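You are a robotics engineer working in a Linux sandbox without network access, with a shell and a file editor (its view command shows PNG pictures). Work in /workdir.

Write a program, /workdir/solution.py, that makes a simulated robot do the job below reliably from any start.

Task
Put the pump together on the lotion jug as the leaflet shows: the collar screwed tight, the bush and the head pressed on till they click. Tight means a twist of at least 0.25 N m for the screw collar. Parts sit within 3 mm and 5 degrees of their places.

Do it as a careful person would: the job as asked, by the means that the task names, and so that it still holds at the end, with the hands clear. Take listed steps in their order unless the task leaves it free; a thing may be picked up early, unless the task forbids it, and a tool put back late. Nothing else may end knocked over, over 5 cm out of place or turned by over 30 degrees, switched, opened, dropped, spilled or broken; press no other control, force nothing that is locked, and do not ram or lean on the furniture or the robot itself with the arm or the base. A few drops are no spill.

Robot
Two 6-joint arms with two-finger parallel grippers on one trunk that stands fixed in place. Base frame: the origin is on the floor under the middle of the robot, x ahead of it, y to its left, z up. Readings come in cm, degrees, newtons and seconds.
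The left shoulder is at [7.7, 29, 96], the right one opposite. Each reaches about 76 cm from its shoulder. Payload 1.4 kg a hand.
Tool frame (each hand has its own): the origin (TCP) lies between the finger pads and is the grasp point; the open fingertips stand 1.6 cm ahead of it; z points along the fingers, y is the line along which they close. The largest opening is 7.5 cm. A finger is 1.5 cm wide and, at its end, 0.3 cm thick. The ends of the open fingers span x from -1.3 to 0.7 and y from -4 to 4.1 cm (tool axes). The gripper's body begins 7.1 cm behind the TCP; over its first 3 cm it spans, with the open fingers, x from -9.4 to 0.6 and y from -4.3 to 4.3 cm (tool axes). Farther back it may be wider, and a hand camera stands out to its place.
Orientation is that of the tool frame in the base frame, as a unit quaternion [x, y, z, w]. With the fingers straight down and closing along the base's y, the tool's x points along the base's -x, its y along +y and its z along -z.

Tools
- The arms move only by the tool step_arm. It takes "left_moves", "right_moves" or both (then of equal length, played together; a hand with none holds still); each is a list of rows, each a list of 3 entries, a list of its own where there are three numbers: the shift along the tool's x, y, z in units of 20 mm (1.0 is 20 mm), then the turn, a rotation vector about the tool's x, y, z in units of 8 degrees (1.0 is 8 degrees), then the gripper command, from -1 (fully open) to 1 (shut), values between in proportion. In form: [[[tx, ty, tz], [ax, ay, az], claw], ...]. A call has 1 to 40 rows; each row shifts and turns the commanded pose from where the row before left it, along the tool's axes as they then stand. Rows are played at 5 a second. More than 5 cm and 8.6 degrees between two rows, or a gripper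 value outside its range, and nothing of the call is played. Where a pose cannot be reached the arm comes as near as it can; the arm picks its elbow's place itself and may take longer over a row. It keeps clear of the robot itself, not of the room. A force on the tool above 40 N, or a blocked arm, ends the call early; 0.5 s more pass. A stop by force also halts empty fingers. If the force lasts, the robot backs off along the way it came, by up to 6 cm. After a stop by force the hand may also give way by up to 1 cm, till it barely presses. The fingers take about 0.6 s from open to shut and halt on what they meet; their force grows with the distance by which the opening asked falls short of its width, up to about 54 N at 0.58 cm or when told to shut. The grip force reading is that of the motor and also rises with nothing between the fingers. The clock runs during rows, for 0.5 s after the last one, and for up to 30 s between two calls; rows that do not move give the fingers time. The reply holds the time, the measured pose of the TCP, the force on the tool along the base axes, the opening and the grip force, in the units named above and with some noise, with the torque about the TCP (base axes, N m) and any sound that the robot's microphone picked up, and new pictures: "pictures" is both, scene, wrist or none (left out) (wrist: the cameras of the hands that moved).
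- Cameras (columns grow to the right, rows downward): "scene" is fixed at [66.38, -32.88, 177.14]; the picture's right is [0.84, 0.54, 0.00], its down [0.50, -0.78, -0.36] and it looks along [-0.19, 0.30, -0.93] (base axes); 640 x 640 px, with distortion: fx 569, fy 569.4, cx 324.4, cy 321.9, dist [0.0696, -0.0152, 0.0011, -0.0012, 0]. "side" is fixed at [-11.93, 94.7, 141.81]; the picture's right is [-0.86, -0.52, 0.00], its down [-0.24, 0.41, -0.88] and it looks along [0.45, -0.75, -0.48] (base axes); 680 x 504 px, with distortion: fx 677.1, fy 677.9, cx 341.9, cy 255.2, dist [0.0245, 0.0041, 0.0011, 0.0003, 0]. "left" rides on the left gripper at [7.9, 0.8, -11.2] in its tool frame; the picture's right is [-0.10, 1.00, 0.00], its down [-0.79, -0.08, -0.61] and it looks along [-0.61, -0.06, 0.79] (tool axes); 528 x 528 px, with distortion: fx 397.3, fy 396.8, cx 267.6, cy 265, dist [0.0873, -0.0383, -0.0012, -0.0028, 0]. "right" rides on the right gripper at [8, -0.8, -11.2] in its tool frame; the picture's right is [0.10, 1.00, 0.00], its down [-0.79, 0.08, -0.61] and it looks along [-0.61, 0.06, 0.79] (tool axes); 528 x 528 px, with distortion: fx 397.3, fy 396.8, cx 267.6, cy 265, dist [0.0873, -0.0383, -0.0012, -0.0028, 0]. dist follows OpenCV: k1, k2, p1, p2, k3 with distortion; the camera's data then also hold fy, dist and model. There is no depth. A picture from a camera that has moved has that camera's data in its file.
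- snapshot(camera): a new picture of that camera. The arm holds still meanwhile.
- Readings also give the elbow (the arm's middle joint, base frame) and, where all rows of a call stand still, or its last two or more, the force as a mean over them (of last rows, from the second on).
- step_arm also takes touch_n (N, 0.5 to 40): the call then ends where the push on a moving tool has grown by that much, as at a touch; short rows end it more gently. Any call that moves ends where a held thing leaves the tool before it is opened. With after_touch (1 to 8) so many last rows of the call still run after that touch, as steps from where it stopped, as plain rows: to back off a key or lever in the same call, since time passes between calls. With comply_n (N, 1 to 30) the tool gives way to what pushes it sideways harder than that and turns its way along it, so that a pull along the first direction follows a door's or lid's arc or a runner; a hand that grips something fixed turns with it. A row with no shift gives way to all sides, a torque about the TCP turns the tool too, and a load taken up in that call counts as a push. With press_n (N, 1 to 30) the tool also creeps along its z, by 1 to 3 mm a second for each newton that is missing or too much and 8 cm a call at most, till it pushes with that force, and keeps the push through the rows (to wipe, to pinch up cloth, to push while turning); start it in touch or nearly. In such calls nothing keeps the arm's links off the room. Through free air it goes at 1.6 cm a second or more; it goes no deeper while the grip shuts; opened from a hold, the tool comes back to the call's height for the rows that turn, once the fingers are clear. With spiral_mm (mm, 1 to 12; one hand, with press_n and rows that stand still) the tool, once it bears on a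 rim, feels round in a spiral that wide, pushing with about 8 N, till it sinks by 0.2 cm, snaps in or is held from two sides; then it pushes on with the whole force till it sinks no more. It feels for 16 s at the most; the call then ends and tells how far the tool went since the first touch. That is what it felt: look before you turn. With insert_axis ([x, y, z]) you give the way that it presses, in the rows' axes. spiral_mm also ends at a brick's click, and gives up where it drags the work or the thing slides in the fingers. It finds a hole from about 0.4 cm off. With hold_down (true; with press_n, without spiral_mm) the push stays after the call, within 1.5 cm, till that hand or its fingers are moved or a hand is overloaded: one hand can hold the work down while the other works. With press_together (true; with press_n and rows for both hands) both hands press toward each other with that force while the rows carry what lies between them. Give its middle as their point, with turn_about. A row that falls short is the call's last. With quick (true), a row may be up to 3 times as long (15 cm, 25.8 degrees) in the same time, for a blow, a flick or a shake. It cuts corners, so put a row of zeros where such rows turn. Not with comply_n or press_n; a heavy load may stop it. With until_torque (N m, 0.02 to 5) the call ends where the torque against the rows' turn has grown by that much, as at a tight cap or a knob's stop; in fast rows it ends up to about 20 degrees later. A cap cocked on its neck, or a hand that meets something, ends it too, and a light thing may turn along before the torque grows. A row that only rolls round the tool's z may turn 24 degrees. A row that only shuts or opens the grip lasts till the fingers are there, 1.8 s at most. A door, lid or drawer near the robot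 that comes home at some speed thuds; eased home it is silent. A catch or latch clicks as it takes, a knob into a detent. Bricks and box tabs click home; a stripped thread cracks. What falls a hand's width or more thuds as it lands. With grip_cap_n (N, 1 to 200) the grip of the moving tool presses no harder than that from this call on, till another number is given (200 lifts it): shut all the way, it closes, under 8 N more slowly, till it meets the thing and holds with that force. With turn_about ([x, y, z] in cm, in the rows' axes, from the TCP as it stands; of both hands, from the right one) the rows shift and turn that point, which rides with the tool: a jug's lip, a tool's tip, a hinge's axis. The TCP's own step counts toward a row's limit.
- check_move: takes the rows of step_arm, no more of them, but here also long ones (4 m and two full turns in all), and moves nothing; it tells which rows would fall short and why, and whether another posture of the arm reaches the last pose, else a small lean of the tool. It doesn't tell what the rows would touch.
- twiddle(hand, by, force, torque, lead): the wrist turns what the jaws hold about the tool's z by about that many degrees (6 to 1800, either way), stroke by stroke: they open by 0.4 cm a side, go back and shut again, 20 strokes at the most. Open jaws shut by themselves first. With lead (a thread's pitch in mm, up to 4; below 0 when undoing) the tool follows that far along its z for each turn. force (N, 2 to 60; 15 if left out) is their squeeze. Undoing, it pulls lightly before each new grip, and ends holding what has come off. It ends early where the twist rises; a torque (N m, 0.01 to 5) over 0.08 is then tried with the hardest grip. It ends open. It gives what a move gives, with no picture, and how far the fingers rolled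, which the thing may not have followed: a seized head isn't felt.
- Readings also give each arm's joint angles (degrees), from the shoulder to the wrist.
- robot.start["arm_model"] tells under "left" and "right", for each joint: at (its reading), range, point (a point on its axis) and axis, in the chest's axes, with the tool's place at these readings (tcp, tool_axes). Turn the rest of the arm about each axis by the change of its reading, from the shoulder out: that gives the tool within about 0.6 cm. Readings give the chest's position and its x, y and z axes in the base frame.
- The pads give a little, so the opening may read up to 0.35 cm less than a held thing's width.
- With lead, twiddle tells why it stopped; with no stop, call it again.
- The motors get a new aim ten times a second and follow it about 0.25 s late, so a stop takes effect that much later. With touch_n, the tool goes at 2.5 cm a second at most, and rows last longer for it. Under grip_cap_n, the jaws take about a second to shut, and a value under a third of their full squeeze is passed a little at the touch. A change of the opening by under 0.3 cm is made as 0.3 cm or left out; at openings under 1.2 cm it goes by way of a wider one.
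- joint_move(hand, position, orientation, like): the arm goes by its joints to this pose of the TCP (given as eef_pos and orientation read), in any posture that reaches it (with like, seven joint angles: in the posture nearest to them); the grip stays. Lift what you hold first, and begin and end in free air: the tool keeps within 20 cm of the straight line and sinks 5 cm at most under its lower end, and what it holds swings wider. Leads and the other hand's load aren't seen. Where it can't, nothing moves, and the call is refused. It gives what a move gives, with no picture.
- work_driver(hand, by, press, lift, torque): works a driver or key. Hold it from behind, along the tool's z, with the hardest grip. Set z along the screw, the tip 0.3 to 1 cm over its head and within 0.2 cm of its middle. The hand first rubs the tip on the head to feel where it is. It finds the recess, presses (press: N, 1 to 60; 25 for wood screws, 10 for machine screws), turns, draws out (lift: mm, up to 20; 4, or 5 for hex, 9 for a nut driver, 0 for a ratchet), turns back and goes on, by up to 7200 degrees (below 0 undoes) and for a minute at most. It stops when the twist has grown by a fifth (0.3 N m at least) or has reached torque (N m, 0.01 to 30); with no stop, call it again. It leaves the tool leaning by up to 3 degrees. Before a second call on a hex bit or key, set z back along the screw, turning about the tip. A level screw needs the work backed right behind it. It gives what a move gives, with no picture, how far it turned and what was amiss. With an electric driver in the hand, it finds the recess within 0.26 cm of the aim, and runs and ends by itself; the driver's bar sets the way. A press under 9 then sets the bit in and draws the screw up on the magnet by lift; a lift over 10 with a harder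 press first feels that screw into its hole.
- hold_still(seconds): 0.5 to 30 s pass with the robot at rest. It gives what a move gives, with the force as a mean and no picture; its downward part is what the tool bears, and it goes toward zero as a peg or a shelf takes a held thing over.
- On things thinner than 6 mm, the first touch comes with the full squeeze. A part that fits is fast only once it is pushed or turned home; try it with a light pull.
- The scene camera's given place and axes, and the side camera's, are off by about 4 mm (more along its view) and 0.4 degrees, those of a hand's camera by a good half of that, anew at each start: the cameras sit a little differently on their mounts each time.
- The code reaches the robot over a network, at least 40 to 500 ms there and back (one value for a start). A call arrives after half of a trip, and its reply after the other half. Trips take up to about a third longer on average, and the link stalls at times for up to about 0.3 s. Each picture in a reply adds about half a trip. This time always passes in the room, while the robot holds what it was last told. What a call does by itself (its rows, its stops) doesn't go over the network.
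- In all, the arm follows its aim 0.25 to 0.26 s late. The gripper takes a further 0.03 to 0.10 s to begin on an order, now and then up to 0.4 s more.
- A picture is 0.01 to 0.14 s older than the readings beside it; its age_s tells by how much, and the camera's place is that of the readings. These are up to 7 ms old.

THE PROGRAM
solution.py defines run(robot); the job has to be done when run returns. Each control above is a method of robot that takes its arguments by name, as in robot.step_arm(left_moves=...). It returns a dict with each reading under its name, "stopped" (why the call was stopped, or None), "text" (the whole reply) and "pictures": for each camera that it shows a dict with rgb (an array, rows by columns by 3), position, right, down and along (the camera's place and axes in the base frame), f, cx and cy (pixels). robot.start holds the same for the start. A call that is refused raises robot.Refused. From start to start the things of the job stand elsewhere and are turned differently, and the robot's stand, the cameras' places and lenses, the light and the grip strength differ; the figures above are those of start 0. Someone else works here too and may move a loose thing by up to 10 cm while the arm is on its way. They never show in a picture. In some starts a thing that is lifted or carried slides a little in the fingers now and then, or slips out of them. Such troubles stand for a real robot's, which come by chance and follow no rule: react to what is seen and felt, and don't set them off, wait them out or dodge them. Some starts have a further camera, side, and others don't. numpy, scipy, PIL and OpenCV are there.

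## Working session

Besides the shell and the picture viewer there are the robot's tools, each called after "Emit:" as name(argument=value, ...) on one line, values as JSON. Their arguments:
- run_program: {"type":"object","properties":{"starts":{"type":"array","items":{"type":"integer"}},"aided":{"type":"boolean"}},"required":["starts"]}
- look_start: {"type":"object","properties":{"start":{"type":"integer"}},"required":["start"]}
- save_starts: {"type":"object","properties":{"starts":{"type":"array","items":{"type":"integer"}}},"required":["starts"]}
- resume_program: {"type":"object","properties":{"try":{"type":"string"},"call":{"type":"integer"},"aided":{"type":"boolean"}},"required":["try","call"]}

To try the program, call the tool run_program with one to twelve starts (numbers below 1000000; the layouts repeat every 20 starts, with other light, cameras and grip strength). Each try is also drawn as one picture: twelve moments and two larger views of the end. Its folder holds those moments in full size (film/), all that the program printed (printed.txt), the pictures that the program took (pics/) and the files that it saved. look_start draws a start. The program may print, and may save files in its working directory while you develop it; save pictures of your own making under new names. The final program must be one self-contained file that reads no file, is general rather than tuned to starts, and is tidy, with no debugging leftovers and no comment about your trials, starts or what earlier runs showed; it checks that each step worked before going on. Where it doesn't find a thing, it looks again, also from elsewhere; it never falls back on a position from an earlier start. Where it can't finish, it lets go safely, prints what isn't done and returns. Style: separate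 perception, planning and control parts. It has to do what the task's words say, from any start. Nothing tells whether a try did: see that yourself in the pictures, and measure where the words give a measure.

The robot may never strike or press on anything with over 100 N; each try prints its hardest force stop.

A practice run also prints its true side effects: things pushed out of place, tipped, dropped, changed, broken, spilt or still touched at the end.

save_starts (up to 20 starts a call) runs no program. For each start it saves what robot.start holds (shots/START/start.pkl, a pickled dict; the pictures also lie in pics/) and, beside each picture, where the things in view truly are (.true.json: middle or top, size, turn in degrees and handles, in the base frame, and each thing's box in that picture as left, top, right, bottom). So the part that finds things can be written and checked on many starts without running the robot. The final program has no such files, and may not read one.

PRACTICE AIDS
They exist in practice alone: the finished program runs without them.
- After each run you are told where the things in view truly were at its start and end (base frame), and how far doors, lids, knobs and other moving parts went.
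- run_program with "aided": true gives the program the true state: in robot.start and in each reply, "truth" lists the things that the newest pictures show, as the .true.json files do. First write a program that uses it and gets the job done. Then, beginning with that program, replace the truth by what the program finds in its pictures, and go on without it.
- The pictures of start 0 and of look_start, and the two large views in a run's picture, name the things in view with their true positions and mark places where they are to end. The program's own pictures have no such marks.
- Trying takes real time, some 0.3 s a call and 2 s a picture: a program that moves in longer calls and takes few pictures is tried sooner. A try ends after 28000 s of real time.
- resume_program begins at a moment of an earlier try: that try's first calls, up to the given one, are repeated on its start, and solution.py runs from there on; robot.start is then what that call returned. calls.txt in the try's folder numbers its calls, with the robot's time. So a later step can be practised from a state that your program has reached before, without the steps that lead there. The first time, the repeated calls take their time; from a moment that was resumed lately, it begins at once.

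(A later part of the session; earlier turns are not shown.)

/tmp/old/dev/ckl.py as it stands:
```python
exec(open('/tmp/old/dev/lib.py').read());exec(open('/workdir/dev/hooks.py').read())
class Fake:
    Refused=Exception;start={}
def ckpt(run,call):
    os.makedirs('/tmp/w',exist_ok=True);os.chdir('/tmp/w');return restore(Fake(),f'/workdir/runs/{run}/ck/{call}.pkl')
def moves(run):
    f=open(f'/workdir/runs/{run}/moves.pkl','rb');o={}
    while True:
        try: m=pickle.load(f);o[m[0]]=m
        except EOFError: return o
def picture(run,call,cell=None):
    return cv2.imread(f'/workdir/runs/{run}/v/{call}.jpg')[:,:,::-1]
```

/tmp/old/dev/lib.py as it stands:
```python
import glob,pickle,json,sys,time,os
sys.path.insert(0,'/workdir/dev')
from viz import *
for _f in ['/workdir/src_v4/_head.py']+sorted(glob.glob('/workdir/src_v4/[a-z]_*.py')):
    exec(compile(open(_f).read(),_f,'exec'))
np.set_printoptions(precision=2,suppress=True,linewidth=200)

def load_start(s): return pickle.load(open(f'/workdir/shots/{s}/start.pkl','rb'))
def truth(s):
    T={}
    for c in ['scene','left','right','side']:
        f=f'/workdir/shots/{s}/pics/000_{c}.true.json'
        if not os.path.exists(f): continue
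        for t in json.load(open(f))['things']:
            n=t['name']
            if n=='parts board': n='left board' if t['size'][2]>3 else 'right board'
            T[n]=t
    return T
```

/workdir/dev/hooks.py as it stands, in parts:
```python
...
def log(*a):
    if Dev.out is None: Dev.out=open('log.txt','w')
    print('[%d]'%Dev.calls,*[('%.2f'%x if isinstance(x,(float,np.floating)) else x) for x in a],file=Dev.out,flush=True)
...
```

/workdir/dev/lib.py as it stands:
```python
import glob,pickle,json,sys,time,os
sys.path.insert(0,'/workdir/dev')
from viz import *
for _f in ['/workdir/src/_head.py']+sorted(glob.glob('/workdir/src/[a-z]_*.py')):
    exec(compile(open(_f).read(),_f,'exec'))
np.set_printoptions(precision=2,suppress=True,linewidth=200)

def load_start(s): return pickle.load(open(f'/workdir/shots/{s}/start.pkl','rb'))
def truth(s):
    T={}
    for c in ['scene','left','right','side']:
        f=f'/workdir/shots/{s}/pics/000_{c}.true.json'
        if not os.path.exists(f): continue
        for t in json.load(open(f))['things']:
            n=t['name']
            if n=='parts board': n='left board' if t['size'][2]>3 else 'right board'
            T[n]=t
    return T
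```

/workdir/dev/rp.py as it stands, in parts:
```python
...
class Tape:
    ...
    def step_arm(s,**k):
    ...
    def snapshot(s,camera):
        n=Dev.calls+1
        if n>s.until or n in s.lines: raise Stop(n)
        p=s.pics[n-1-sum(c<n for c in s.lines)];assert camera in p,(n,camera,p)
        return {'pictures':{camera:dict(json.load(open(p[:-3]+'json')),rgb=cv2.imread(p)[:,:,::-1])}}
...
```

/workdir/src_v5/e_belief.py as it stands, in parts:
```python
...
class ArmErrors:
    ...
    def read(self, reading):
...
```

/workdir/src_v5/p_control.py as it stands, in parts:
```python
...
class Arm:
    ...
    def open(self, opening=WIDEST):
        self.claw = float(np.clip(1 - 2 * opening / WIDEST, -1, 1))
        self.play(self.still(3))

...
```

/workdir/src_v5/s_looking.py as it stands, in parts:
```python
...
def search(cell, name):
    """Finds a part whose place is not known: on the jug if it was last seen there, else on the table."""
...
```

View /workdir/pics/v.png

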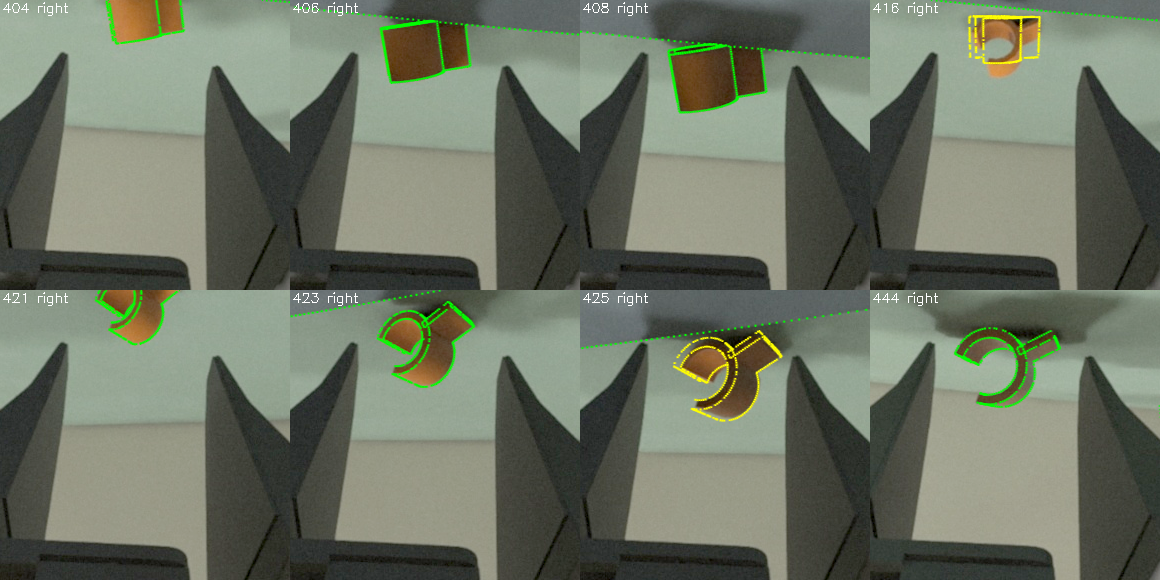

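```bash
cd /workdir; cat src/g_finder.py; sed -n 1,135p src/f_scene.py
```

```text
# ======================================================================================
# Perception 4: finding things whose place is not known
# ======================================================================================

def line_score(relief, pixels, normals, weights, blur):
    """How well outlines (rows of pixels) lie on the picture's lines, from 0 to 1."""
    nearness = relief.near_line(blur)
    spots = np.clip(pixels + 0.5, 0, np.array(nearness.shape[:0:-1]) - 1).astype(np.int32)
    return nearness[direction_bin(normals), spots[..., 1], spots[..., 0]] @ (weights / weights.sum() / 255)


def find_furniture(view, name, height, xs, ys):
    """Searches a range of the table for a thing that stands about square to the robot."""
    back, ranked = inv(view.pose), []
    middle = np.array([np.mean(xs), np.mean(ys), TABLE + height])
    shifts = table_grid(xs, ys, 0.7, height).reshape(-1, 3) - middle
    for yaw in np.arange(-21, 22, 3) * DEG:
        pose = back @ frame(middle) @ spin(yaw)
        outline = Outline(view.picture, SHAPES[name], pose, most=120)
        if len(outline) > 20:
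            pixels = view.picture.project(apply(pose, outline.points) + (shifts @ back[:3, :3].T)[:, None])
            scores = line_score(view.picture.edges, pixels, outline.seen_at(pose)[1], outline.weights, 2)
            ranked += [(-scores[k], *(middle + shifts[k]), yaw) for k in np.argsort(-scores)[:8]]
    found = []
    for _, *place, yaw in distinct(np.array(sorted(ranked)), [0, 1, 1, 0, 12], 1.5, 4):
        guess = back @ frame(place) @ spin(yaw)
        doubt = restated(spread((0.6, 0.6, 0.02), (0.02, 0.02, 2.5)), guess) + spread((0, 0, 0.6), 0)
        fit = view.fit(name, guess, doubt)
        if fit.support > 0.5 and fit.share_seen > 0.3 and (name not in PAINTED or view.colour_shares(name, fit.pose)[0] > 0.4):
            found.append((fit, frame(place) @ spin(yaw)))
    if found:
        fit, pose = max(found, key=lambda each: each[0].support)
        view.belief.put(name, pose, spread((3, 3, 0.01), (0.01, 0.01, 5)))
        view.take_in(name, fit)
    return bool(found)


def find_workplace(view):
    """Finds the jug, then its holder, the leaflet and the boards, unless they still stand where they stood."""
    scene = view.scene

    def unknown(name):
        return not scene.knows(name) or view.measure(name) is False

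    if unknown("jug") and not find_furniture(view, "jug", NECK_HEIGHT, (30, 62), (-22, 22)) and not scene.knows("jug"):
        return False
    x, y = scene.pose("jug")[:2, 3]
    for name, height, xs, ys in (("holder", 0, (-1.5, 1.5), (-1.5, 1.5)), ("leaflet", 0, (27, 45), (-18, 18)),
                                 ("left board", BOARD_THICKNESS, (-14, 16), (16, 44)),
                                 ("right board", BOARD_THICKNESS, (-14, 16), (-44, -16))):
        if unknown(name):
            find_furniture(view, name, height, np.add(xs, x), np.add(ys, y))
    return all(map(scene.knows, FURNITURE))


def likely_spots(view, name):
    """Points just over the table where the picture has a patch of a part's colour, the most promising first."""
    cell, radius = 0.3, min(SHAPES[name].radius, 3.0)
    grid = table_grid((view.scene.front_edge(), 90), (-62, 62), cell, 1.5)
    free = view.sees(grid[::2, ::2], [name])[1].astype(np.uint8)
    free = cv2.erode(free, np.ones((2, 2))).repeat(2, 0).repeat(2, 1)[:grid.shape[0], :grid.shape[1]]
    likeness = view.likeness(name, view.picture.project(apply(inv(view.pose), grid)))
    score = (cv2.GaussianBlur(likeness * free, (0, 0), 0.55 * radius / cell)
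             - 1.3 * cv2.GaussianBlur(likeness, (0, 0), 1.8 * radius / cell))
    peaks = (score > 0.03) & (score == cv2.dilate(score, np.ones((7, 7))))
    return list(distinct(grid[peaks][np.argsort(-score[peaks])], 1, radius + 0.5, 6 if radius < 1.5 else 3))


def resting_poses(name):
    """The ways in which a part can lie on a level surface, with its middle over the origin."""
    part = PARTS[name]
    for down in part.rests:
        pose = frame(R=rot_between(down, -UP)) @ frame(-part.shape.centre)
        pose[2, 3] -= apply(pose, part.shape.corners)[:, 2].min()
        alike = part.form == "ball" or part.form == "round" and down in (UPRIGHT, UPSIDE_DOWN)
        for yaw in np.linspace(0, 2 * np.pi, 1 if alike else 12 + int(3 * part.shape.radius), endpoint=False):
            yield spin(yaw) @ pose


def guesses_at(view, name, spot):
    """Resting poses near a spot, each with how well it suits the picture's colours and lines."""
    shape, picture, back, eye = SHAPES[name], view.picture, inv(view.pose), view.pose[:3, 3]
    reach, floor = 0.5 * shape.radius + 0.2, float(view.scene.support(spot))
    shifts = np.array([(x, y, 0) for x, y in product(np.linspace(-reach, reach, 11), repeat=2)])
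    moves = (shifts @ back[:3, :3].T)[:, None]
    blur = 2 if reach / 5 * picture.focal[0] / size(spot - eye) < 3 else 4
    for rest in resting_poses(name):
        middle = eye + (spot - eye) * (floor + apply(rest, shape.centre)[2] - eye[2]) / (spot[2] - eye[2])
        pose = frame([*middle[:2], floor]) @ rest
        regions = [points[::len(points) // 50 + 1] for points in silhouette(shape, back @ pose)]
        if not all(map(len, regions)):
            continue
        inside, around = (view.likeness(name, picture.project(points + moves)).mean(1) for points in regions)
        if (inside - around).max() > 0.15 and len(outline := Outline(picture, shape, back @ pose, most=70)) > 10:
            pixels = picture.project(apply(back @ pose, outline.points) + moves)
            lines = line_score(view.relief(name), pixels, outline.seen_at(back @ pose)[1], outline.weights, blur)
            score = lines + inside - around
            yield score.max(), frame(shifts[score.argmax()]) @ pose


def ways_to_lie(view, name, pose):
    """A guessed pose moved along the line of sight onto what is under it, level or propped up, with its doubts."""
    points, sight = apply(pose, SHAPES[name].skin[:, 0]), view.pose[:3, 3] - pose[:3, 3]
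    floors = np.unique(view.scene.support(points, fixtures=True))

    def resting_at(floor):
        return frame(sight / sight[2] * (floor - points[:, 2].min())) @ pose

    for floor in floors[:3]:
        yield resting_at(floor), level_doubts(name, pose, 0.4, 8), 0.06
    if not view.scene.lies_level(name, pose) or PARTS[name].form == "keyed" and tilt(pose) > 0.01:
        yield resting_at(floors[0] + 0.3), doubts(name, 0.4, 8, rolled=True), 0.0


def sightings(view, name):
    """The fits of a loose part that a picture bears out, each with its worth, its guess and that guess's doubts."""
    spots = [spot for spot in likely_spots(view, name) if size(spot - view.pose[:3, 3]) < FARTHEST]
    guesses = sorted((guess for spot in spots for guess in guesses_at(view, name, spot)), key=lambda guess: -guess[0])
    for pose, slack, bonus in [way for score, pose in guesses[:6] if score > 0.8 * guesses[0][0]
                               for way in ways_to_lie(view, name, pose)]:
        guess = inv(view.pose) @ pose
        covariance = restated(slack + doubts(name, 0.15, 0.7), guess)
        fit = view.fit(name, guess, covariance)
        if fit.support < 0.35:
            continue
        fit = view.fit(name, fit.pose, covariance / 4)
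        inside, around = view.colour_shares(name, fit.pose)
        strain = gap(guess, fit.pose) @ np.linalg.pinv(covariance) @ gap(guess, fit.pose)
        points = apply(view.pose @ fit.pose, SHAPES[name].skin[:, 0])
        sunk = np.mean(view.scene.support(points, fixtures=True) > points[:, 2] + 0.3)
        if (fit.support > (0.45 if shiny(name) else 0.62) and inside > max(0.3, (3.5 if shiny(name) else 1.8) * around)
                and strain < 18 and fit.count > 14 and fit.share_seen > 0.7 and fit.share_framed > 0.85):
            yield fit.support + 0.7 * (inside - around) - 0.004 * strain - sunk + bonus, fit, pose, slack


def find_part(view, name, beat=0.0):
    """Searches a picture for a loose part, and enters it in the scene if a fit beats the support given."""
    better = [sighting for sighting in sightings(view, name) if sighting[1].support > beat]
    _, fit, pose, slack = max(better, key=lambda sighting: sighting[0], default=[None] * 4)
    if fit is not None:
        view.belief.put(name, pose, slack + level_doubts(name, pose, 2.0, 30))
        view.take_in(name, fit)
        view.measure(name)
    return fit is not None


def shows_at(view, name, point):
    """Whether a small part's colour shows in a level opening of its own size."""
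    disc = SHAPES[name].skin[:, 0] * [0.8, 0.8, 0]
    pixels, seen = view.sees(point + disc + 0.05 * UP, [name])
    log("  shows", name, seen.mean(), view.likeness(name, pixels).mean())  #dev
    return seen.mean() > 0.5 and view.likeness(name, pixels[seen]).mean() > 0.12


def find_on_jug(views, name, poses):
    """Enters a part as resting on the jug, at the one of the poses that the pictures best bear out, if any."""
    belief, slack = views[0].belief, doubts(name, (0.15, 0.15, 0.25), (3, 3, 8), rolled=True)

    def worth(view, pose):
        guess = inv(view.pose) @ pose
        fit = view.fit(name, guess, restated(slack, guess))
        return min(fit.count / 80, 1) * (fit.support - 0.4 if view.bears_out(name, fit) else -0.15)

    scores = [sum(worth(view, pose) for view in views) for pose in poses]
    if max(scores) > 0.04:
        belief.put(name, inv(belief.pose("jug")) @ poses[np.argmax(scores)], slack, "jug")
        for view in views:
            view.measure(name)
    return max(scores) > 0.04
# ======================================================================================
# Perception 3: the scene, kept up to date from readings and pictures
# ======================================================================================

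FARTHEST = 48.0     # how far away a hand's camera can still make out a part


def lens(hand):
    return hand + " camera"


def tilt(pose):
    return angle_between(pose[:3, 2], UP)


def table_grid(xs, ys, spacing, height=0.0):
    return np.stack(np.meshgrid(np.arange(*xs, spacing), np.arange(*ys, spacing), TABLE + height, indexing="ij"), -1)[:, :, 0]


def shiny(name):
    return PAINTED.get(name) == "steel"


def doubts(name, shift, turn_degrees, rolled=False):
    """A covariance in a thing's own axes, without the turns that do not show. The spring's roll does show."""
    form = PARTS[name].form if name in PARTS else "keyed"
    degrees = np.broadcast_to(turn_degrees, 3) * ([form != "ball"] * 2 + [form == "keyed" or name == "spring"])
    return spread(shift, [*degrees[:2], 100 if rolled and name == "spring" else degrees[2]])


def shown(name, covariance):
    mask = np.sign(doubts(name, 1, 1))
    return mask @ covariance @ mask


def level_doubts(name, pose, shift, turn_degrees):
    """Like doubts, for a thing that slides and turns on a level surface."""
    covariance = restated(spread((shift, shift, 0.02), (0.2, 0.2, turn_degrees)), inv(pose))
    return shown(name, covariance) + doubts(name, 0, 0, rolled=True)


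class Scene:
    """Where everything is, as far as it has been seen."""

    def __init__(self, start):
        self.belief, self.openings, self.mounts, self.whites = Belief(), {}, {}, {}
        self.registered, self.last_seen, self.mishaps = set(), {}, []
        self.sounds, self.clicks_due = [], 0
        self.fixed_cameras = [source for source in ("scene", "side") if source in start["pictures"]]
        chest = frame(start["chest position"], Rotation.from_matrix(np.array(start["chest axes"]).T).as_matrix())
        for hand in HANDS:
            reading = tool_pose(start, hand)
            self.belief.add_arm(hand, ArmErrors(Chain(start["arm_model"][hand], chest), reading))
            self.mounts[hand] = inv(reading) @ Picture(start["pictures"][hand]).told_pose
            self.belief.put(lens(hand), self.mounts[hand], spread(0.22, 0.25), hand)
            self.openings[hand] = start[hand + "_grip_width"]
        for source in self.fixed_cameras:
            self.belief.put(lens(source), Picture(start["pictures"][source]).told_pose, spread((0.5, 0.5, 0.9), 0.5))
        self.arms = self.belief.arms

    def note(self, reply):
        for hand in HANDS:
            before = self.arms[hand].q
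            self.arms[hand].read(tool_pose(reply, hand))
            self.belief.arm_moved(hand, np.maximum(np.abs(self.arms[hand].q - before) - 0.08 * DEG, 0))
            self.openings[hand] = reply[hand + "_grip_width"]
        for sound in filter(None, (reply.get("heard") or "").split(", ")):
            self.sounds.append(sound)
            self.clicks_due = max(self.clicks_due + (sound == "pop") - (sound == "snap"), 0)

    def lose(self, name):
        self.last_seen[name] = self.pose(name)[:3, 3]
        self.belief.forget(name)

    def jolt(self):
        """Allows for the jug and the parts on it having been touched."""
        self.belief.loosen("jug", spread((0.05, 0.05, 0), (0, 0, 0.6)))
        for name in self.assembly()[1:]:
            self.belief.loosen(name, doubts(name, 0.04, 0.6))

    def pose(self, name):
        return self.belief.pose(name)

    def knows(self, name):
        return name in self.belief.poses

    def things(self, without=()):
        return [name for name in SHAPES if self.knows(name) and name not in without]

    def held_by(self, hand):
        return next((name for name in PARTS if self.belief.parents.get(name) == hand), None)

    def assembly(self):
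        return ["jug"] + [name for name in PARTS if self.belief.parents.get(name) == "jug"]

    def is_loose(self, name):
        return name in PARTS and self.knows(name) and self.belief.parents[name] is None

    def slack(self, name):
        """How far a thing may have shifted unnoticed, as a covariance in its own axes."""
        parent = self.belief.parents[name]
        if parent in HANDS:
            held, spins = self.belief.poses[name], doubts(name, 0, (0, 0, 5), rolled=True)
            lever = carry(np.zeros(3), held[:3, 3])
            between_pads = lever @ spread((0.4, 0.05, 0.4), (1.2, 7, 1.2)) @ lever.T
            return shown(name, restated(between_pads, inv(held))) + spins
        if name == "piston" == self.assembly()[-1]:
            lever = carry(PISTON_FOOT, np.zeros(3))
            return lever @ doubts(name, 0.04, 6) @ lever.T
        if parent is None and name != "holder":
            return level_doubts(name, self.pose(name), *((0.4, 7) if name in PARTS else (0.15 if name == "jug" else 0.4, 1.5)))
        return None

    def hand_solids(self, hand, tool=None, opening=None):
        """Fingers, palm and camera, as they are or as they would be."""
        tool, opening = (self.pose(hand), self.openings[hand]) if tool is None else (tool, opening)
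        fingers = [(shape, tool @ frame([0, side * opening / 2, 0])) for shape, side in zip(FINGERS, SIDES)]
        return fingers + [(PALM, tool), (CAMERA_BODY, tool @ self.mounts[hand])]

    def arm_solids(self, hand):
        joints = self.arms[hand].chain.links(self.arms[hand].q)[1]
        limbs = [(LIMB, frame(a, rot_between(UP, b - a))) for a, b in zip(joints[1:3], joints[2:4])]
        return self.hand_solids(hand) + limbs

    def solids(self, without=()):
        return [(SHAPES[name], self.pose(name)) for name in self.things(without)]

    def lies_level(self, name, pose):
        """Whether a part at this pose is clear of all edges and things that could prop it up."""
        points = apply(pose, SHAPES[name].corners)
        points = (points[:, None] + 0.4 * np.array([(1, 0, 0), (-1, 0, 0), (0, 1, 0), (0, -1, 0)])).reshape(-1, 3)
        floors = self.support(points)
        points[:, 2] = floors + 0.3
        return np.ptp(floors) == 0 and all(shape.distance(apply(inv(place), points)).min() > 0.1
                                           for shape, place in self.solids([name]))
```

```bash
cd /workdir; for r in runs/03*_start2[1-7]1 runs/03*_start2[1357]8; do echo $r; grep -a "clip On\|SETBACK clip\|found clip" $r/log.txt | cut -c1-100; awk '/CHECKPOINT blue ball/,/CHECKPOINT clip/' $r/log.txt | grep -a "opening" | tr '\n' ' '; echo; done; cat dev/t6.py dev/ckl.py
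```

```text
runs/031_start241
[17]   found clip [ 55.47 -37.54  75.78] tilt 0 support 0.87

runs/031_start251
[18]   found clip [ 66.19 -35.48  75.12] tilt 18 support 0.65
[443] clip OnTable r 7.4 0/40>-27/40 h0.0 w3.7
[447] SETBACK clip the clip does not lie as it seemed to
[449] clip OnTable r 7.9 -15/40>-49/40 h0.0 w3.9
[454] SETBACK clip the clip does not lie as it seemed to
[457] clip OnTable r 8.3 15/40>-27/40 h0.0 w3.7
[462] SETBACK clip the clip does not lie as it seemed to
[465] clip OnTable r 8.9 30/50>-37/50 h0.0 w3.3
[475] clip OnTable r 4.1 ->-45/50 h0.0 w2.6
[483] clip OnJug r 1.9 19/35>-3/40 h0.1 w2.6
[486]   found clip [ 43.89 -23.81  75.78] tilt 0 support 0.92
[486] SETBACK clip the clip does not lie as it seemed to
[488] clip OnJug r 1.5 -28/40>12/40 h0.1 w2.6
[498] clip OnJug r 0.3 ->14/41 h0.1 w2.6
[473] opening 2.48 3.32 [496] opening 2.48 2.56 
runs/032_start241

runs/034_start261
[17]   found clip [ 55.68 -37.33  75.78] tilt 0 support 0.83
[460] clip OnJug r 1.3 -76/30>27/30 h0.1 w2.6
[471] clip OnJug r 0.1 ->28/30 h0.1 w2.6
[469] opening 2.50 2.56 
runs/034_start271
[17]   found clip [ 66.61 -35.72  75.45] tilt 22 support 0.64
[400] clip OnTable r 7.1 0/40>-28/40 h0.0 w3.7
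[410] SETBACK clip the fingers did not shut on the clip
[414] clip OnTable r 8.0 0/40>-28/40 h0.0 w3.7
[416]   found clip [ 68.71 -35.32  75.3 ] tilt 90 support 0.90
[416] SETBACK clip the clip does not lie as it seemed to
[418] clip OnTable r 20.7 -30/40>83/40 h0.0 w3.9
[427] SETBACK clip the fingers did not shut on the clip
[431] clip OnTable r 21.6 -30/40>83/40 h0.0 w3.9
[435]   found clip [ 70.92 -36.63  75.27] tilt 90 support 0.73
[435] SETBACK clip the clip does not lie as it seemed to
[437] clip OnTable r 16.6 15/50>65/50 h0.0 w3.8
[448] clip OnTable r 4.7 ->-98/31 h0.3 w2.6
[456] clip OnJug r 3.0 66/48>28/40 h0.1 w2.6
[460]   found clip [ 40.53 -22.57  75.77] tilt 0 support 0.66
[460] SETBACK clip the clip does not lie as it seemed to
[462] clip OnJug r 2.0 36/40>-2/40 h0.1 w2.6
[473] clip OnJug r 0.4 ->-2/40 h0.1 w2.6
[410] opening 0.00 3.70 [427] opening 0.03 3.86 [446] opening 2.49 3.76 [471] opening 2.52 2.56 
runs/030_start238
[25]   found clip [ 65.87 -48.66  75.09] tilt 21 support 0.74
[546] clip OnTable r 14.9 21/49>60/20 h0.0 w2.6
[558] clip OnTable r 13.5 ->60/20 h0.0 w2.6
[566] clip OnTable r 12.5 60/51>120/40 h0.0 w2.6
[577] clip OnTable r 10.5 ->120/39 h0.0 w2.6
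[585] clip OnJug r 3.0 89/27>-33/30 h0.1 w2.6
[595] clip OnJug r 1.5 ->-33/30 h0.1 w2.6
[618] SETBACK clip the clip met something on its way down
[621] clip OnJug r 2.9 ->-38/28 h0.1 w2.6
[640] SETBACK clip the clip met something on its way down
[643] clip OnJug r 3.8 ->-38/28 h0.1 w2.6
[556] opening 2.52 2.56 [575] opening 2.50 2.56 [593] opening 2.47 2.56 
runs/031_start258
[15]   found clip [ 66.16 -48.29  75.23] tilt 15 support 0.70

runs/033_start258

runs/034_start278
[25]   found clip [ 65.79 -48.45  75.12] tilt 22 support 0.79
[375] clip OnTable r 4.7 -7/39>51/39 h0.0 w2.6
[387] clip OnTable r 3.4 ->50/38 h0.0 w2.6
[395] clip OnTable r 5.8 62/4>84/4 h0.0 w2.6
[398]   found clip [ 42.65 -31.31  75.78] tilt 0 support 0.85
[398] SETBACK clip the clip does not lie as it seemed to
[400] clip OnJug r 1.4 -70/30>28/30 h0.1 w2.6
[412] clip OnJug r 0.1 ->28/29 h0.1 w2.6
[385] opening 2.49 2.56 [410] opening 2.49 2.56 
exec(open('/workdir/dev/lib.py').read());exec(open('/workdir/dev/hooks.py').read())
def truth_scene(s):
    sc=Scene(load_start(s));T={short(t) if 'board' not in n else n:t for n,t in truth(s).items()}
    if 'jug' not in T:
        st=load_start(s);find_workplace(View(sc,'scene',st['pictures']['scene']))
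    for n,t in T.items():
        if n: sc.belief.put(n,true_pose(n,t),spread(.1,1))
    return sc
if __name__=='__main__':
  for s in map(int,sys.argv[1].split(',')):
    sc=truth_scene(s)
    if not all(map(sc.knows,('jug',*BOARDS))): print(s,'no furniture');continue
    o=[]
    for n in PARTS:
        t0=time.time();t=plan_move(sc,n)
        if t.hand and isinstance(t.target,OnTable):
            sc.belief.put(n,t.target.pose,spread(.1,1));t2=plan_move(sc,n);o.append('%s RELAY %s to %s tilt %.0f then %s (%.0fs)'%(n,describe(t),t.target.pose[:2,3].round(),tilt(t.target.pose)/DEG,describe(t2),time.time()-t0))
        elif t.cost>3.5: o.append('%s %s (%.0fs)'%(n,describe(t),time.time()-t0))
        sc.belief.put(n,inv(sc.pose('jug'))@lifted(seat_pose(sc,n),PARTS[n].waits),spread(.1,1),'jug')
        j=sc.pose(n)[:3,3]
        f=lambda r:'NONE' if r[0] is None else '%s%.0f'%(r[0][0],np.arccos(-r[1][2,2])/DEG)
        if n=='bush': o.append('press '+f(plan_reach(sc,n,j+[0,0,.9],(.6,0,1.46),2.3)))
        if n=='collar': o.append('screw '+f(plan_reach(sc,n,j+[0,0,-.6],(0,0,.6),7,80*DEG)))
        sc.belief.put(n,inv(sc.pose('jug'))@seat_pose(sc,n),spread(.1,1),'jug')
    print(s,' | '.join(o),flush=True)
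exec(open('/workdir/dev/lib.py').read());exec(open('/workdir/dev/hooks.py').read())
class Fake:
    Refused=Exception;start={}
def ckpt(run,call):
    os.makedirs('/tmp/w',exist_ok=True);os.chdir('/tmp/w');return restore(Fake(),f'/workdir/runs/{run}/ck/{call}.pkl')
def moves(run):
    f=open(f'/workdir/runs/{run}/moves.pkl','rb');o={}
    while True:
        try: m=pickle.load(f);o[m[0]]=m
        except EOFError: return o
def picture(run,call,cell=None):
    return cv2.imread(f'/workdir/runs/{run}/v/{call}.jpg')[:,:,::-1]grep: runs/032_start241/log.txt: No such file or directory
awk: fatal: cannot open file `runs/032_start241/log.txt' for reading: No such file or directory
```

```bash
cd /workdir; for r in 261 272 275; do echo $r; awk '/CHECKPOINT gasket/,/CHECKPOINT barrel/' runs/034_start$r/log.txt | grep -av "look\|CHECKP" | cut -c1-130; done
```

```text
261
[53] barrel OnJug l 2.8 -18/4>-40/80 h3.4 w3.2
[61] grasp error [ 0.03  0.    0.12  0.1  -0.27 -0.09]
[62] opening 3.12 3.20
[64] barrel OnJug l 2.3 ->-40/80 h4.0 w3.2
[73] miss [0.13 0.42 0.  ] turn 0.35 height 0.13
[77] miss [0.01 0.39 0.  ] turn 0.53 height 0.02
[82] miss [0.19 0.18 0.  ] turn 0.42 height 0.14
[87] miss [0.05 0.1  0.  ] turn 0.16 height 0.18
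[88] down 0 [-0.53  0.17  0.  ] 6.01 probe 4.90 lean 0.00
[93] down 1 [-0.07  0.14  0.  ] 5.81 probe 4.90 lean 0.00
[98] down 2 [-0.45  0.25  0.  ] 5.64 probe 4.90 lean 0.06
[103] down 3 [-0.51  0.09  0.  ] 5.69 probe 4.90 lean 0.13
[108] down 4 [-0.17  0.38  0.  ] 5.61 probe 4.90 lean 0.13
[113] down 5 [-0.22 -0.01  0.  ] 5.60 probe 4.90 lean 0.10
[116] down at 5.91 for 4.00
[116] SETBACK barrel the barrel met something on its way down
[119] barrel OnJug l 3.6 ->-9/90 h4.0 w3.2
[128] miss [-0.16 -0.01  0.  ] turn 0.08 height 0.17
[132] miss [-0.19  0.08  0.  ] turn 0.23 height 0.14
[136] miss [-0.01 -0.18  0.  ] turn 0.44 height 0.08
[137] down 0 [-0.03  0.18  0.  ] 5.44 probe 4.90 lean 0.17
[139] down at 5.61 for 4.00
[143]   on jug barrel True ['0.78/196 0.78/198 0.16/213 0.82/198 0.17/213 0.01/213 0.04/217 0.07/224 0.05/235 0.06/230 0.06/236 0.
[143] rests barrel height 0.04 miss [ 0.09 -0.05  0.  ] turn 1.35
272
[40] barrel OnJug l 3.9 -25/11>-50/80 h4.0 w3.2
[49] grasp error [-0.02  0.03  0.02 -0.13 -0.37 -0.15]
[50] opening 3.12 3.20
[52] barrel OnJug l 2.5 ->-49/80 h4.6 w3.2
[61] miss [0.02 0.21 0.  ] turn 0.27 height -0.03
[66] miss [0.06 0.04 0.  ] turn 0.40 height -0.15
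[67] down 0 [-0.43  0.18  0.  ] 5.96 probe 4.90 lean 0.00
[73] down 1 [0.   0.18 0.  ] 5.64 probe 4.90 lean 0.00
[78] down 2 [-0.27  0.43  0.  ] 5.91 probe 4.90 lean 0.00
[83] down 3 [-0.38  0.12  0.  ] 5.70 probe 4.90 lean 0.00
[88] down 4 [-0.19  0.23  0.  ] 5.57 probe 4.90 lean 0.00
[91] down at 5.80 for 4.60
[91] SETBACK barrel the barrel met something on its way down
[94] barrel OnJug l 2.9 ->-79/80 h4.0 w3.2
[103] miss [-0.03  0.08  0.  ] turn 0.32 height 0.13
[104] down 0 [0.01 0.25 0.  ] 5.51 probe 4.90 lean 0.00
[105] STOPPED stopped in row 9 (left hand): the force on the tool changed by as much as was asked; the commanded pose now lies on 
[106] down at 5.51 for 4.00
[110]   on jug barrel True ['0.60/210 0.67/164 0.18/233 0.66/209 0.18/234 0.13/222 0.13/226 0.15/229 0.17/235 0.22/215 0.23/223 0.
[110] rests barrel height -0.30 miss [ 0.08 -0.02  0.  ] turn 0.19
275
[67] barrel OnTable l 6.3 33/29>-48/36 h0.0 w3.2
[76] grasp error [ 0.2   0.13  0.15  0.03 -0.43 -0.1 ]
[77] opening 3.12 3.20
[79] barrel OnTable l 5.6 ->-36/35 h0.0 w3.2
[87] barrel OnJug l 3.4 -36/11>-50/80 h4.0 w3.2
[95] grasp error [-0.1  -0.04  0.   -0.07  0.13  0.15]
[96] opening 3.12 3.20
[98] barrel OnJug l 2.3 ->-50/81 h4.0 w3.2
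[106] miss [-0.1   0.04  0.  ] turn 0.11 height 0.19
[107] down 0 [-0.35  0.24  0.  ] 5.88 probe 4.90 lean 0.09
[112] down 1 [-0.22  0.07  0.  ] 5.83 probe 4.90 lean 0.12
[117] down 2 [-0.48  0.23  0.  ] 5.76 probe 4.90 lean 0.12
[122] down 3 [-0.28  0.16  0.  ] 5.64 probe 4.90 lean 0.11
[127] down 4 [-0.37  0.2   0.  ] 5.66 probe 4.90 lean 0.12
[132] down 5 [-0.29 -0.11  0.  ] 5.70 probe 4.90 lean 0.13
[137] down 6 [-0.03  0.41  0.  ] 5.87 probe 4.90 lean 0.13
[138] down at 6.15 for 4.00
[138] SETBACK barrel the barrel met something on its way down
[141] barrel OnJug l 3.0 ->-72/81 h4.0 w3.2
[150] miss [0.13 0.03 0.  ] turn 0.38 height -0.03
[154] miss [0.13 0.01 0.  ] turn 0.33 height -0.05
[155] down 0 [-0.27  0.12  0.  ] 5.69 probe 4.90 lean 0.12
[160] down 1 [-0.17  0.11  0.  ] 5.73 probe 4.90 lean 0.13
[165] down 2 [-0.23  0.45  0.  ] 5.65 probe 4.90 lean 0.13
[170] down 3 [-0.22  0.14  0.  ] 5.43 probe 4.90 lean 0.13
[172] down at 5.53 for 4.00
[172] SETBACK barrel the barrel met something on its way down
[175] barrel OnJug l 3.3 ->-23/81 h4.0 w3.2
[184] miss [-0.15  0.16  0.  ] turn 0.21 height 0.16
[188] miss [-0.08  0.05  0.  ] turn 0.02 height 0.07
[189] down 0 [-0.1   0.32  0.  ] 5.50 probe 4.90 lean 0.11
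[191] down at 5.73 for 4.00
[191] SETBACK barrel the barrel met something on its way down
[194] barrel OnTable l 8.1 ->-72/3 h0.0 w3.2
[203] barrel OnJug l 4.8 -74/4>-93/80 h3.4 w3.2
[210] grasp error [-0.01  0.03  0.12  0.08  0.26  0.08]
[211] opening 3.08 3.20
[213] barrel OnJug l 3.9 ->-93/81 h4.0 w3.2
[221] miss [-0.14  0.05  0.  ] turn 0.14 height 0.17
[225] miss [-0.18  0.12  0.  ] turn 0.35 height 0.26
[229] miss [ 0.12 -0.    0.  ] turn 0.27 height 0.25
[230] down 0 [-0.08  0.18  0.  ] 5.42 probe 4.90 lean 0.09
[232] down at 5.50 for 4.00
[236]   on jug barrel True ['0.86/186 0.86/185 0.15/217 0.85/184 0.18/214 0.06/219 0.05/221 0.06/227 0.06/224 0.07/233 0.10/239 0.
[236] rests barrel height 0.08 miss [-0.1   0.11  0.  ] turn 1.03
```

```bash
cd /workdir; cat > dev/barrels.py <<'E'
import glob,re,sys,os
name=sys.argv[1];prev=sys.argv[2]
for r in sorted(sum([glob.glob('/workdir/runs/%s_*'%a) for a in sys.argv[3:]],[])):
    L=open(r+'/log.txt',errors='replace').read()
    a=L.find('CHECKPOINT '+prev);b=L.find('CHECKPOINT '+name)
    out=[]
    for l in L[a:b if b>0 else None].split('\n'):
        if m:=re.search(r'OnJug (\w) \S+ ->(\S+)',l): out.append('| %s %s'%(m[1],m[2]))
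        elif m:=re.search(r'down \d \[.*\] (\S+)',l): out.append(m[1])
        elif m:=re.search(r'down at (\S+)',l): out.append('='+m[1])
        elif 'SETBACK' in l: out.append('X')
    print(os.path.basename(r)[9:],' '.join(out))
E
python dev/barrels.py barrel gasket 030 031 034; echo; python dev/barrels.py spring 'steel ball' 031 034
```

```text
222 | l -90/82 5.61 4.82 =4.14
223 | l -40/81 X | l -10/81 X | l -70/81 4.79 =4.15
227 | l 71/69 5.71 4.92 =3.53
228 | l -41/82 4.93 =4.15
229 | l -40/80 5.64 5.43 =5.76 X | l -10/81 4.98 =4.06
230 | l -100/91 5.75 5.06 =4.29
232 | l -50/81 5.00 =4.12
233 | l -70/77 5.83 4.76 =4.08
234 | l -80/79 5.77 5.18 =4.03
235 X | l -49/80 5.71 5.17 =3.91
237 | l 70/70 5.67 4.91 =3.58
238 | l -40/83 X | l -70/83 X | l -9/82 5.62 5.35 =4.21
240 | l -61/82 4.90 =4.17
241 X
242 | l -90/80 5.36 =5.59
244 | l 80/69 5.05 =4.22
245 | l 79/70 4.94 =3.50
246 | l -80/81 4.90 =4.00
251 | l 81/60 5.67 4.97 =3.12
253 | l -70/81 4.88 =3.99
254 | l -80/81 4.83 =3.93
256 X X | l -70/81 4.74 =3.83
258 | l -40/83 4.84 =3.97
259 | l -39/84 5.62 5.65 5.60 5.34 =5.71 X | l -79/85 5.15 =3.41
260 | l -61/81 4.88 =4.12
261 | l -40/80 6.01 5.81 5.64 5.69 5.61 5.60 =5.91 X | l -9/90 5.44 =5.61
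265 X X | l 80/42 5.63 4.98 =4.05
266 | l -79/81 5.63 5.43 =4.15
267 | l 70/70 5.71 5.78 5.04 =3.51
268 | l -41/81 4.69 =4.11
269 X | l -21/83 4.82 =4.07
271 | l 79/70 5.74 5.40 =3.73
272 | l -49/80 5.96 5.64 5.91 5.70 5.57 =5.80 X | l -79/80 5.51 =5.51
275 | l -50/81 5.88 5.83 5.76 5.64 5.66 5.70 5.87 =6.15 X | l -72/81 5.69 5.73 5.65 5.43 =5.53 X | l -23/81 5.50 =5.73 X | l -93/81 5.42 =5.50
278 | l -40/83 4.60 =4.07
279 | l -49/80 4.87 =3.93

240 | l -37/30 5.58 =5.40
241 
242 X | l -36/21 5.88 =6.64 X | l -78/32 6.59 5.83 =5.98
244 | l -28/31 5.38 =4.53
245 X X | l -73/78 5.45 =4.73
246 | l -37/20 5.64 =4.69
251 | l -34/60 5.59 =5.33
253 | l -35/19 5.51 =5.27
254 | l -35/20 5.64 =5.19
256 | l -43/20 7.35 5.51 =5.22
258 | r 19/49 5.37 =5.29
259 | r 17/40 5.47 =4.70
260 | l -40/31 5.87 =5.56
261 | l -38/51 5.53 =4.69
265 | l -70/79 X | l 4/79 5.56 =4.78
266 | l -43/21 5.49 =5.20
267 | l -38/20 5.71 =5.41
268 | l -39/40 5.33 =5.07
269 X | l -40/31 5.61 =4.99
271 | l 81/69 5.19 =4.74
272 | l 75/50 X X | r -85/36 6.69 6.60 6.53 6.38 6.37 6.03 =5.78 X | r -83/38 5.69 =2.99 X | r 146/31 X X | r 3/64 5.50 =4.79
275 | r 32/30 7.04 5.64 =5.43
278 | r 16/50 5.70 =5.74
279 | r 14/40 5.57 =5.19
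```

```bash
cd /workdir; cat > solution.py <<'E'
def run(robot):
    claw=1-2*4.2/7.5
    r=robot.step_arm(left_moves=[[[0,0,0],[0,0,0],claw]]*5,pictures='none');print(r['text'])
    robot.snapshot(camera='right');robot.snapshot(camera='left')
E
grep -n "^107\|^ 107" runs/034_start275/calls.txt | head -2; sed -n 105,110p runs/034_start275/calls.txt | cut -c1-150
```

```text
107:107 222.7 s step_arm
105 218.9 s snapshot
106 219.3 s snapshot
107 222.7 s step_arm
108 224.6 s step_arm
109 224.7 s snapshot
110 225.0 s snapshot
```

Emit:
resume_program(try="034_start275", call=107)

```text
start 275: the program ran to its end; ended at 225 s after 3 calls; force stops 0; side effects: pump barrel is still touched; picture: runs/035_start275/film.png
truly, at the start (base frame, cm): neck gasket middle [41.7, 18.0, 75.7], turned -94.0 degrees; pump barrel middle [62.6, 29.4, 76.4], turned 122.0 degrees; steel ball middle [59.9, 20.0, 75.5], turned -21.0 degrees; pump spring middle [46.2, 7.2, 76.2], turned -152.0 degrees; pump piston middle [43.3, 28.1, 78.3], turned -73.0 degrees; blue ball middle [51.9, -40.3, 75.4], turned 175.0 degrees; lock clip middle [54.8, -44.7, 75.8], turned 4.0 degrees; guide bush middle [44.0, -23.2, 75.7], turned -1.0 degrees; screw collar middle [56.0, -25.4, 75.9], turned -94.0 degrees; pump head middle [61.5, -45.3, 76.2], turned 18.0 degrees; parts board middle [49.1, 24.6, 76.1], turned -94.0 degrees; parts board middle [53.5, -33.9, 75.0], turned -94.0 degrees
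truly, at the end (base frame, cm): neck gasket middle [48.0, -8.0, 86.8], turned -123.0 degrees; pump barrel middle [48.0, -8.1, 88.0], turned 30.0 degrees; steel ball middle [59.9, 20.0, 75.5], turned -22.0 degrees; pump spring middle [46.2, 7.2, 76.2], turned -152.0 degrees; pump piston middle [43.5, 28.4, 78.3], turned -73.0 degrees; blue ball middle [51.9, -40.3, 75.4], turned 175.0 degrees; lock clip middle [54.8, -44.7, 75.8], turned 4.0 degrees; guide bush middle [44.0, -23.2, 75.7], turned -1.0 degrees; screw collar middle [56.0, -25.4, 75.9], turned -94.0 degrees; pump head middle [61.5, -45.3, 76.2], turned 18.0 degrees; lotion jug middle [47.5, -8.0, 80.9], turned -90.0 degrees; jug holder middle [47.5, -8.0, 75.5], turned -90.0 degrees; parts board middle [53.5, -33.9, 75.0], turned -94.0 degrees; parts board middle [49.3, 24.8, 76.1], turned -94.0 degrees; leaflet middle [87.1, -17.8, 87.3], turned -92.0 degrees
time: 224.4
left_eef_pos: [46.58, -8.29, 91.24]
left_orientation: [0.278, 0.679, -0.276, 0.621]
left_force: [-0.3, 0.6, 1.9]
left_mean force: [-0.34, 0.95, 1.91]
left_ft_torque: [-0.02, -0.02, -0.01]
left_grip_width: 4.18
left_grasp_force: 0.1
left_joint angles: [41.9, 34.9, 0.0, 122.1, -62.6, 85.6, 1.4]
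left_elbow: [18.69, 18.59, 117.7]
right_eef_pos: [37.2, -16.01, 96.27]
right_orientation: [-0.297, 0.842, 0.123, 0.433]
right_force: [0.8, 0.0, 1.1]
right_mean force: [0.96, 0.44, 0.36]
right_ft_torque: [-0.04, 0.01, 0.02]
right_grip_width: 1.63
right_grasp_force: 0.0
right_joint angles: [19.7, -18.8, 0.0, 138.2, 8.2, 77.5, -13.0]
right_elbow: [-0.1, -32.19, 121.01]
left joints allow a turn about the tool's z of: [120.0, -110.0]
chest position: [-0.0, 0.01, 95.99]
chest axes: [[1.0, 0.0, 0.0], [0.0, 1.0, 0.0], [0.0, 0.0, 1.0]]
```

Emit:
resume_program(try="034_start261", call=88)

```text
start 261: the program ran to its end; ended at 192 s after 3 calls; force stops 0; side effects: pump barrel is still touched; picture: runs/036_start261/film.png
truly, at the start (base frame, cm): neck gasket middle [45.5, 12.4, 75.7], turned -81.0 degrees; pump barrel middle [38.0, 27.2, 76.5], turned 72.0 degrees; steel ball middle [51.3, 31.7, 75.5], turned -58.0 degrees; pump spring middle [58.5, 29.9, 77.0], turned 47.0 degrees; pump piston middle [51.4, 8.1, 78.3], turned 15.0 degrees; blue ball middle [56.3, -46.8, 75.4], turned -99.0 degrees; lock clip middle [55.4, -37.9, 75.8], turned 166.0 degrees; guide bush middle [56.7, -30.4, 75.7], turned 63.0 degrees; screw collar middle [62.0, -24.9, 75.8], turned -103.0 degrees; pump head middle [45.5, -39.9, 76.2], turned 84.0 degrees; parts board middle [57.1, -37.4, 75.0], turned -104.0 degrees; parts board middle [51.3, 20.4, 76.1], turned -81.0 degrees
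truly, at the end (base frame, cm): neck gasket middle [52.5, -7.9, 86.8], turned -25.0 degrees; pump barrel middle [52.4, -7.8, 86.7], turned 47.0 degrees; steel ball middle [51.3, 31.7, 75.5], turned -58.0 degrees; pump spring middle [58.5, 29.9, 77.0], turned 47.0 degrees; pump piston middle [51.4, 8.1, 78.3], turned 15.0 degrees; blue ball middle [56.3, -46.8, 75.4], turned -99.0 degrees; lock clip middle [55.4, -37.9, 75.8], turned 166.0 degrees; guide bush middle [56.7, -30.4, 75.7], turned 63.0 degrees; screw collar middle [62.0, -24.9, 75.8], turned -103.0 degrees; pump head middle [45.5, -39.9, 76.2], turned 84.0 degrees; lotion jug middle [52.5, -8.0, 80.9], turned -90.0 degrees; jug holder middle [52.5, -8.0, 75.5], turned -90.0 degrees; parts board middle [51.3, 20.4, 76.1], turned -81.0 degrees; parts board middle [57.1, -37.4, 75.0], turned -104.0 degrees; leaflet middle [89.2, -2.6, 87.3], turned -95.0 degrees; brown tester middle [60.0, -27.5, 51.1], turned -97.0 degrees
time: 191.2
left_eef_pos: [52.51, -7.28, 89.1]
left_orientation: [0.258, 0.718, -0.233, 0.603]
left_force: [0.1, -1.2, 0.7]
left_mean force: [-1.06, 0.48, 1.31]
left_ft_torque: [0.02, -0.08, 0.01]
left_grip_width: 4.21
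left_grasp_force: 0.4
left_joint angles: [37.8, 41.3, 0.0, 109.4, -51.2, 87.0, 0.8]
left_elbow: [21.29, 18.09, 115.81]
right_eef_pos: [41.48, -15.87, 94.79]
right_orientation: [-0.272, 0.866, 0.126, 0.4]
right_force: [0.5, 0.2, 0.3]
right_mean force: [0.65, 0.04, -0.27]
right_ft_torque: [-0.03, 0.04, 0.02]
right_grip_width: 7.49
right_grasp_force: 0.0
right_joint angles: [17.2, -5.6, 0.0, 128.9, 8.5, 76.6, -11.7]
right_elbow: [5.41, -30.21, 122.3]
left joints allow a turn about the tool's z of: [120.0, -110.0]
chest position: [-0.01, -0.0, 96.0]
chest axes: [[1.0, 0.0, 0.0], [0.0, 1.0, 0.0], [0.0, 0.0, 1.0]]
```

Emit:
resume_program(try="034_start272", call=67)

```text
start 272: the program ran to its end; ended at 151 s after 3 calls; force stops 0; side effects: pump barrel is still touched; picture: runs/037_start272/film.png
truly, at the start (base frame, cm): neck gasket middle [41.2, 11.5, 75.7], turned -96.0 degrees; pump barrel middle [48.2, 20.6, 76.5], turned 64.0 degrees; steel ball middle [50.0, 14.4, 75.5], turned -95.0 degrees; pump spring middle [62.6, 2.4, 75.2], turned -108.0 degrees; pump piston middle [61.4, 28.0, 78.3], turned 124.0 degrees; blue ball middle [35.8, -43.7, 75.4], turned -63.0 degrees; lock clip middle [52.1, -33.4, 75.8], turned 80.0 degrees; guide bush middle [36.0, -26.5, 75.7], turned -35.0 degrees; screw collar middle [47.6, -24.6, 75.9], turned -170.0 degrees; pump head middle [45.3, -42.2, 76.2], turned 156.0 degrees; lotion jug middle [47.5, -8.0, 80.9], turned -90.0 degrees; jug holder middle [47.5, -8.0, 75.5], turned -90.0 degrees; parts board middle [45.8, -36.5, 75.0], turned -93.0 degrees; parts board middle [48.9, 17.8, 76.1], turned -96.0 degrees
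truly, at the end (base frame, cm): neck gasket middle [47.5, -7.9, 86.8], turned -167.0 degrees; pump barrel middle [47.5, -7.9, 86.2], turned 23.0 degrees; steel ball middle [50.0, 14.4, 75.5], turned -95.0 degrees; pump spring middle [62.6, 2.4, 75.2], turned -108.0 degrees; pump piston middle [61.4, 28.0, 78.3], turned 124.0 degrees; blue ball middle [35.8, -43.7, 75.4], turned -63.0 degrees; lock clip middle [52.1, -33.4, 75.8], turned 80.0 degrees; guide bush middle [36.0, -26.5, 75.7], turned -35.0 degrees; screw collar middle [47.6, -24.6, 75.9], turned -170.0 degrees; pump head middle [45.3, -42.2, 76.2], turned 156.0 degrees; lotion jug middle [47.5, -8.0, 80.9], turned -90.0 degrees; jug holder middle [47.5, -8.0, 75.5], turned -90.0 degrees; parts board middle [48.9, 17.8, 76.1], turned -96.0 degrees; parts board middle [45.8, -36.5, 75.0], turned -93.0 degrees; leaflet middle [85.1, -4.1, 87.3], turned -87.0 degrees
time: 150.2
left_eef_pos: [46.99, -7.91, 90.12]
left_orientation: [0.3, 0.689, -0.27, 0.602]
left_force: [0.5, -0.6, 0.9]
left_mean force: [-0.09, -0.17, 1.2]
left_ft_torque: [-0.02, -0.06, 0.02]
left_grip_width: 4.23
left_grasp_force: 0.4
left_joint angles: [40.8, 35.2, 0.0, 120.8, -58.5, 83.1, -0.3]
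left_elbow: [19.08, 18.71, 117.62]
right_eef_pos: [37.48, -15.96, 96.14]
right_orientation: [-0.299, 0.874, 0.129, 0.359]
right_force: [0.3, -0.6, -0.1]
right_mean force: [0.77, 0.14, 0.38]
right_ft_torque: [-0.07, 0.01, 0.0]
right_grip_width: 1.71
right_grasp_force: 0.0
right_joint angles: [19.2, -12.0, 0.0, 128.2, 20.5, 76.4, -13.2]
right_elbow: [2.72, -31.09, 121.82]
left joints allow a turn about the tool's z of: [110.0, -110.0]
chest position: [-0.0, -0.01, 96.0]
chest axes: [[1.0, 0.0, 0.0], [0.0, 1.0, 0.0], [0.0, 0.0, 1.0]]
```

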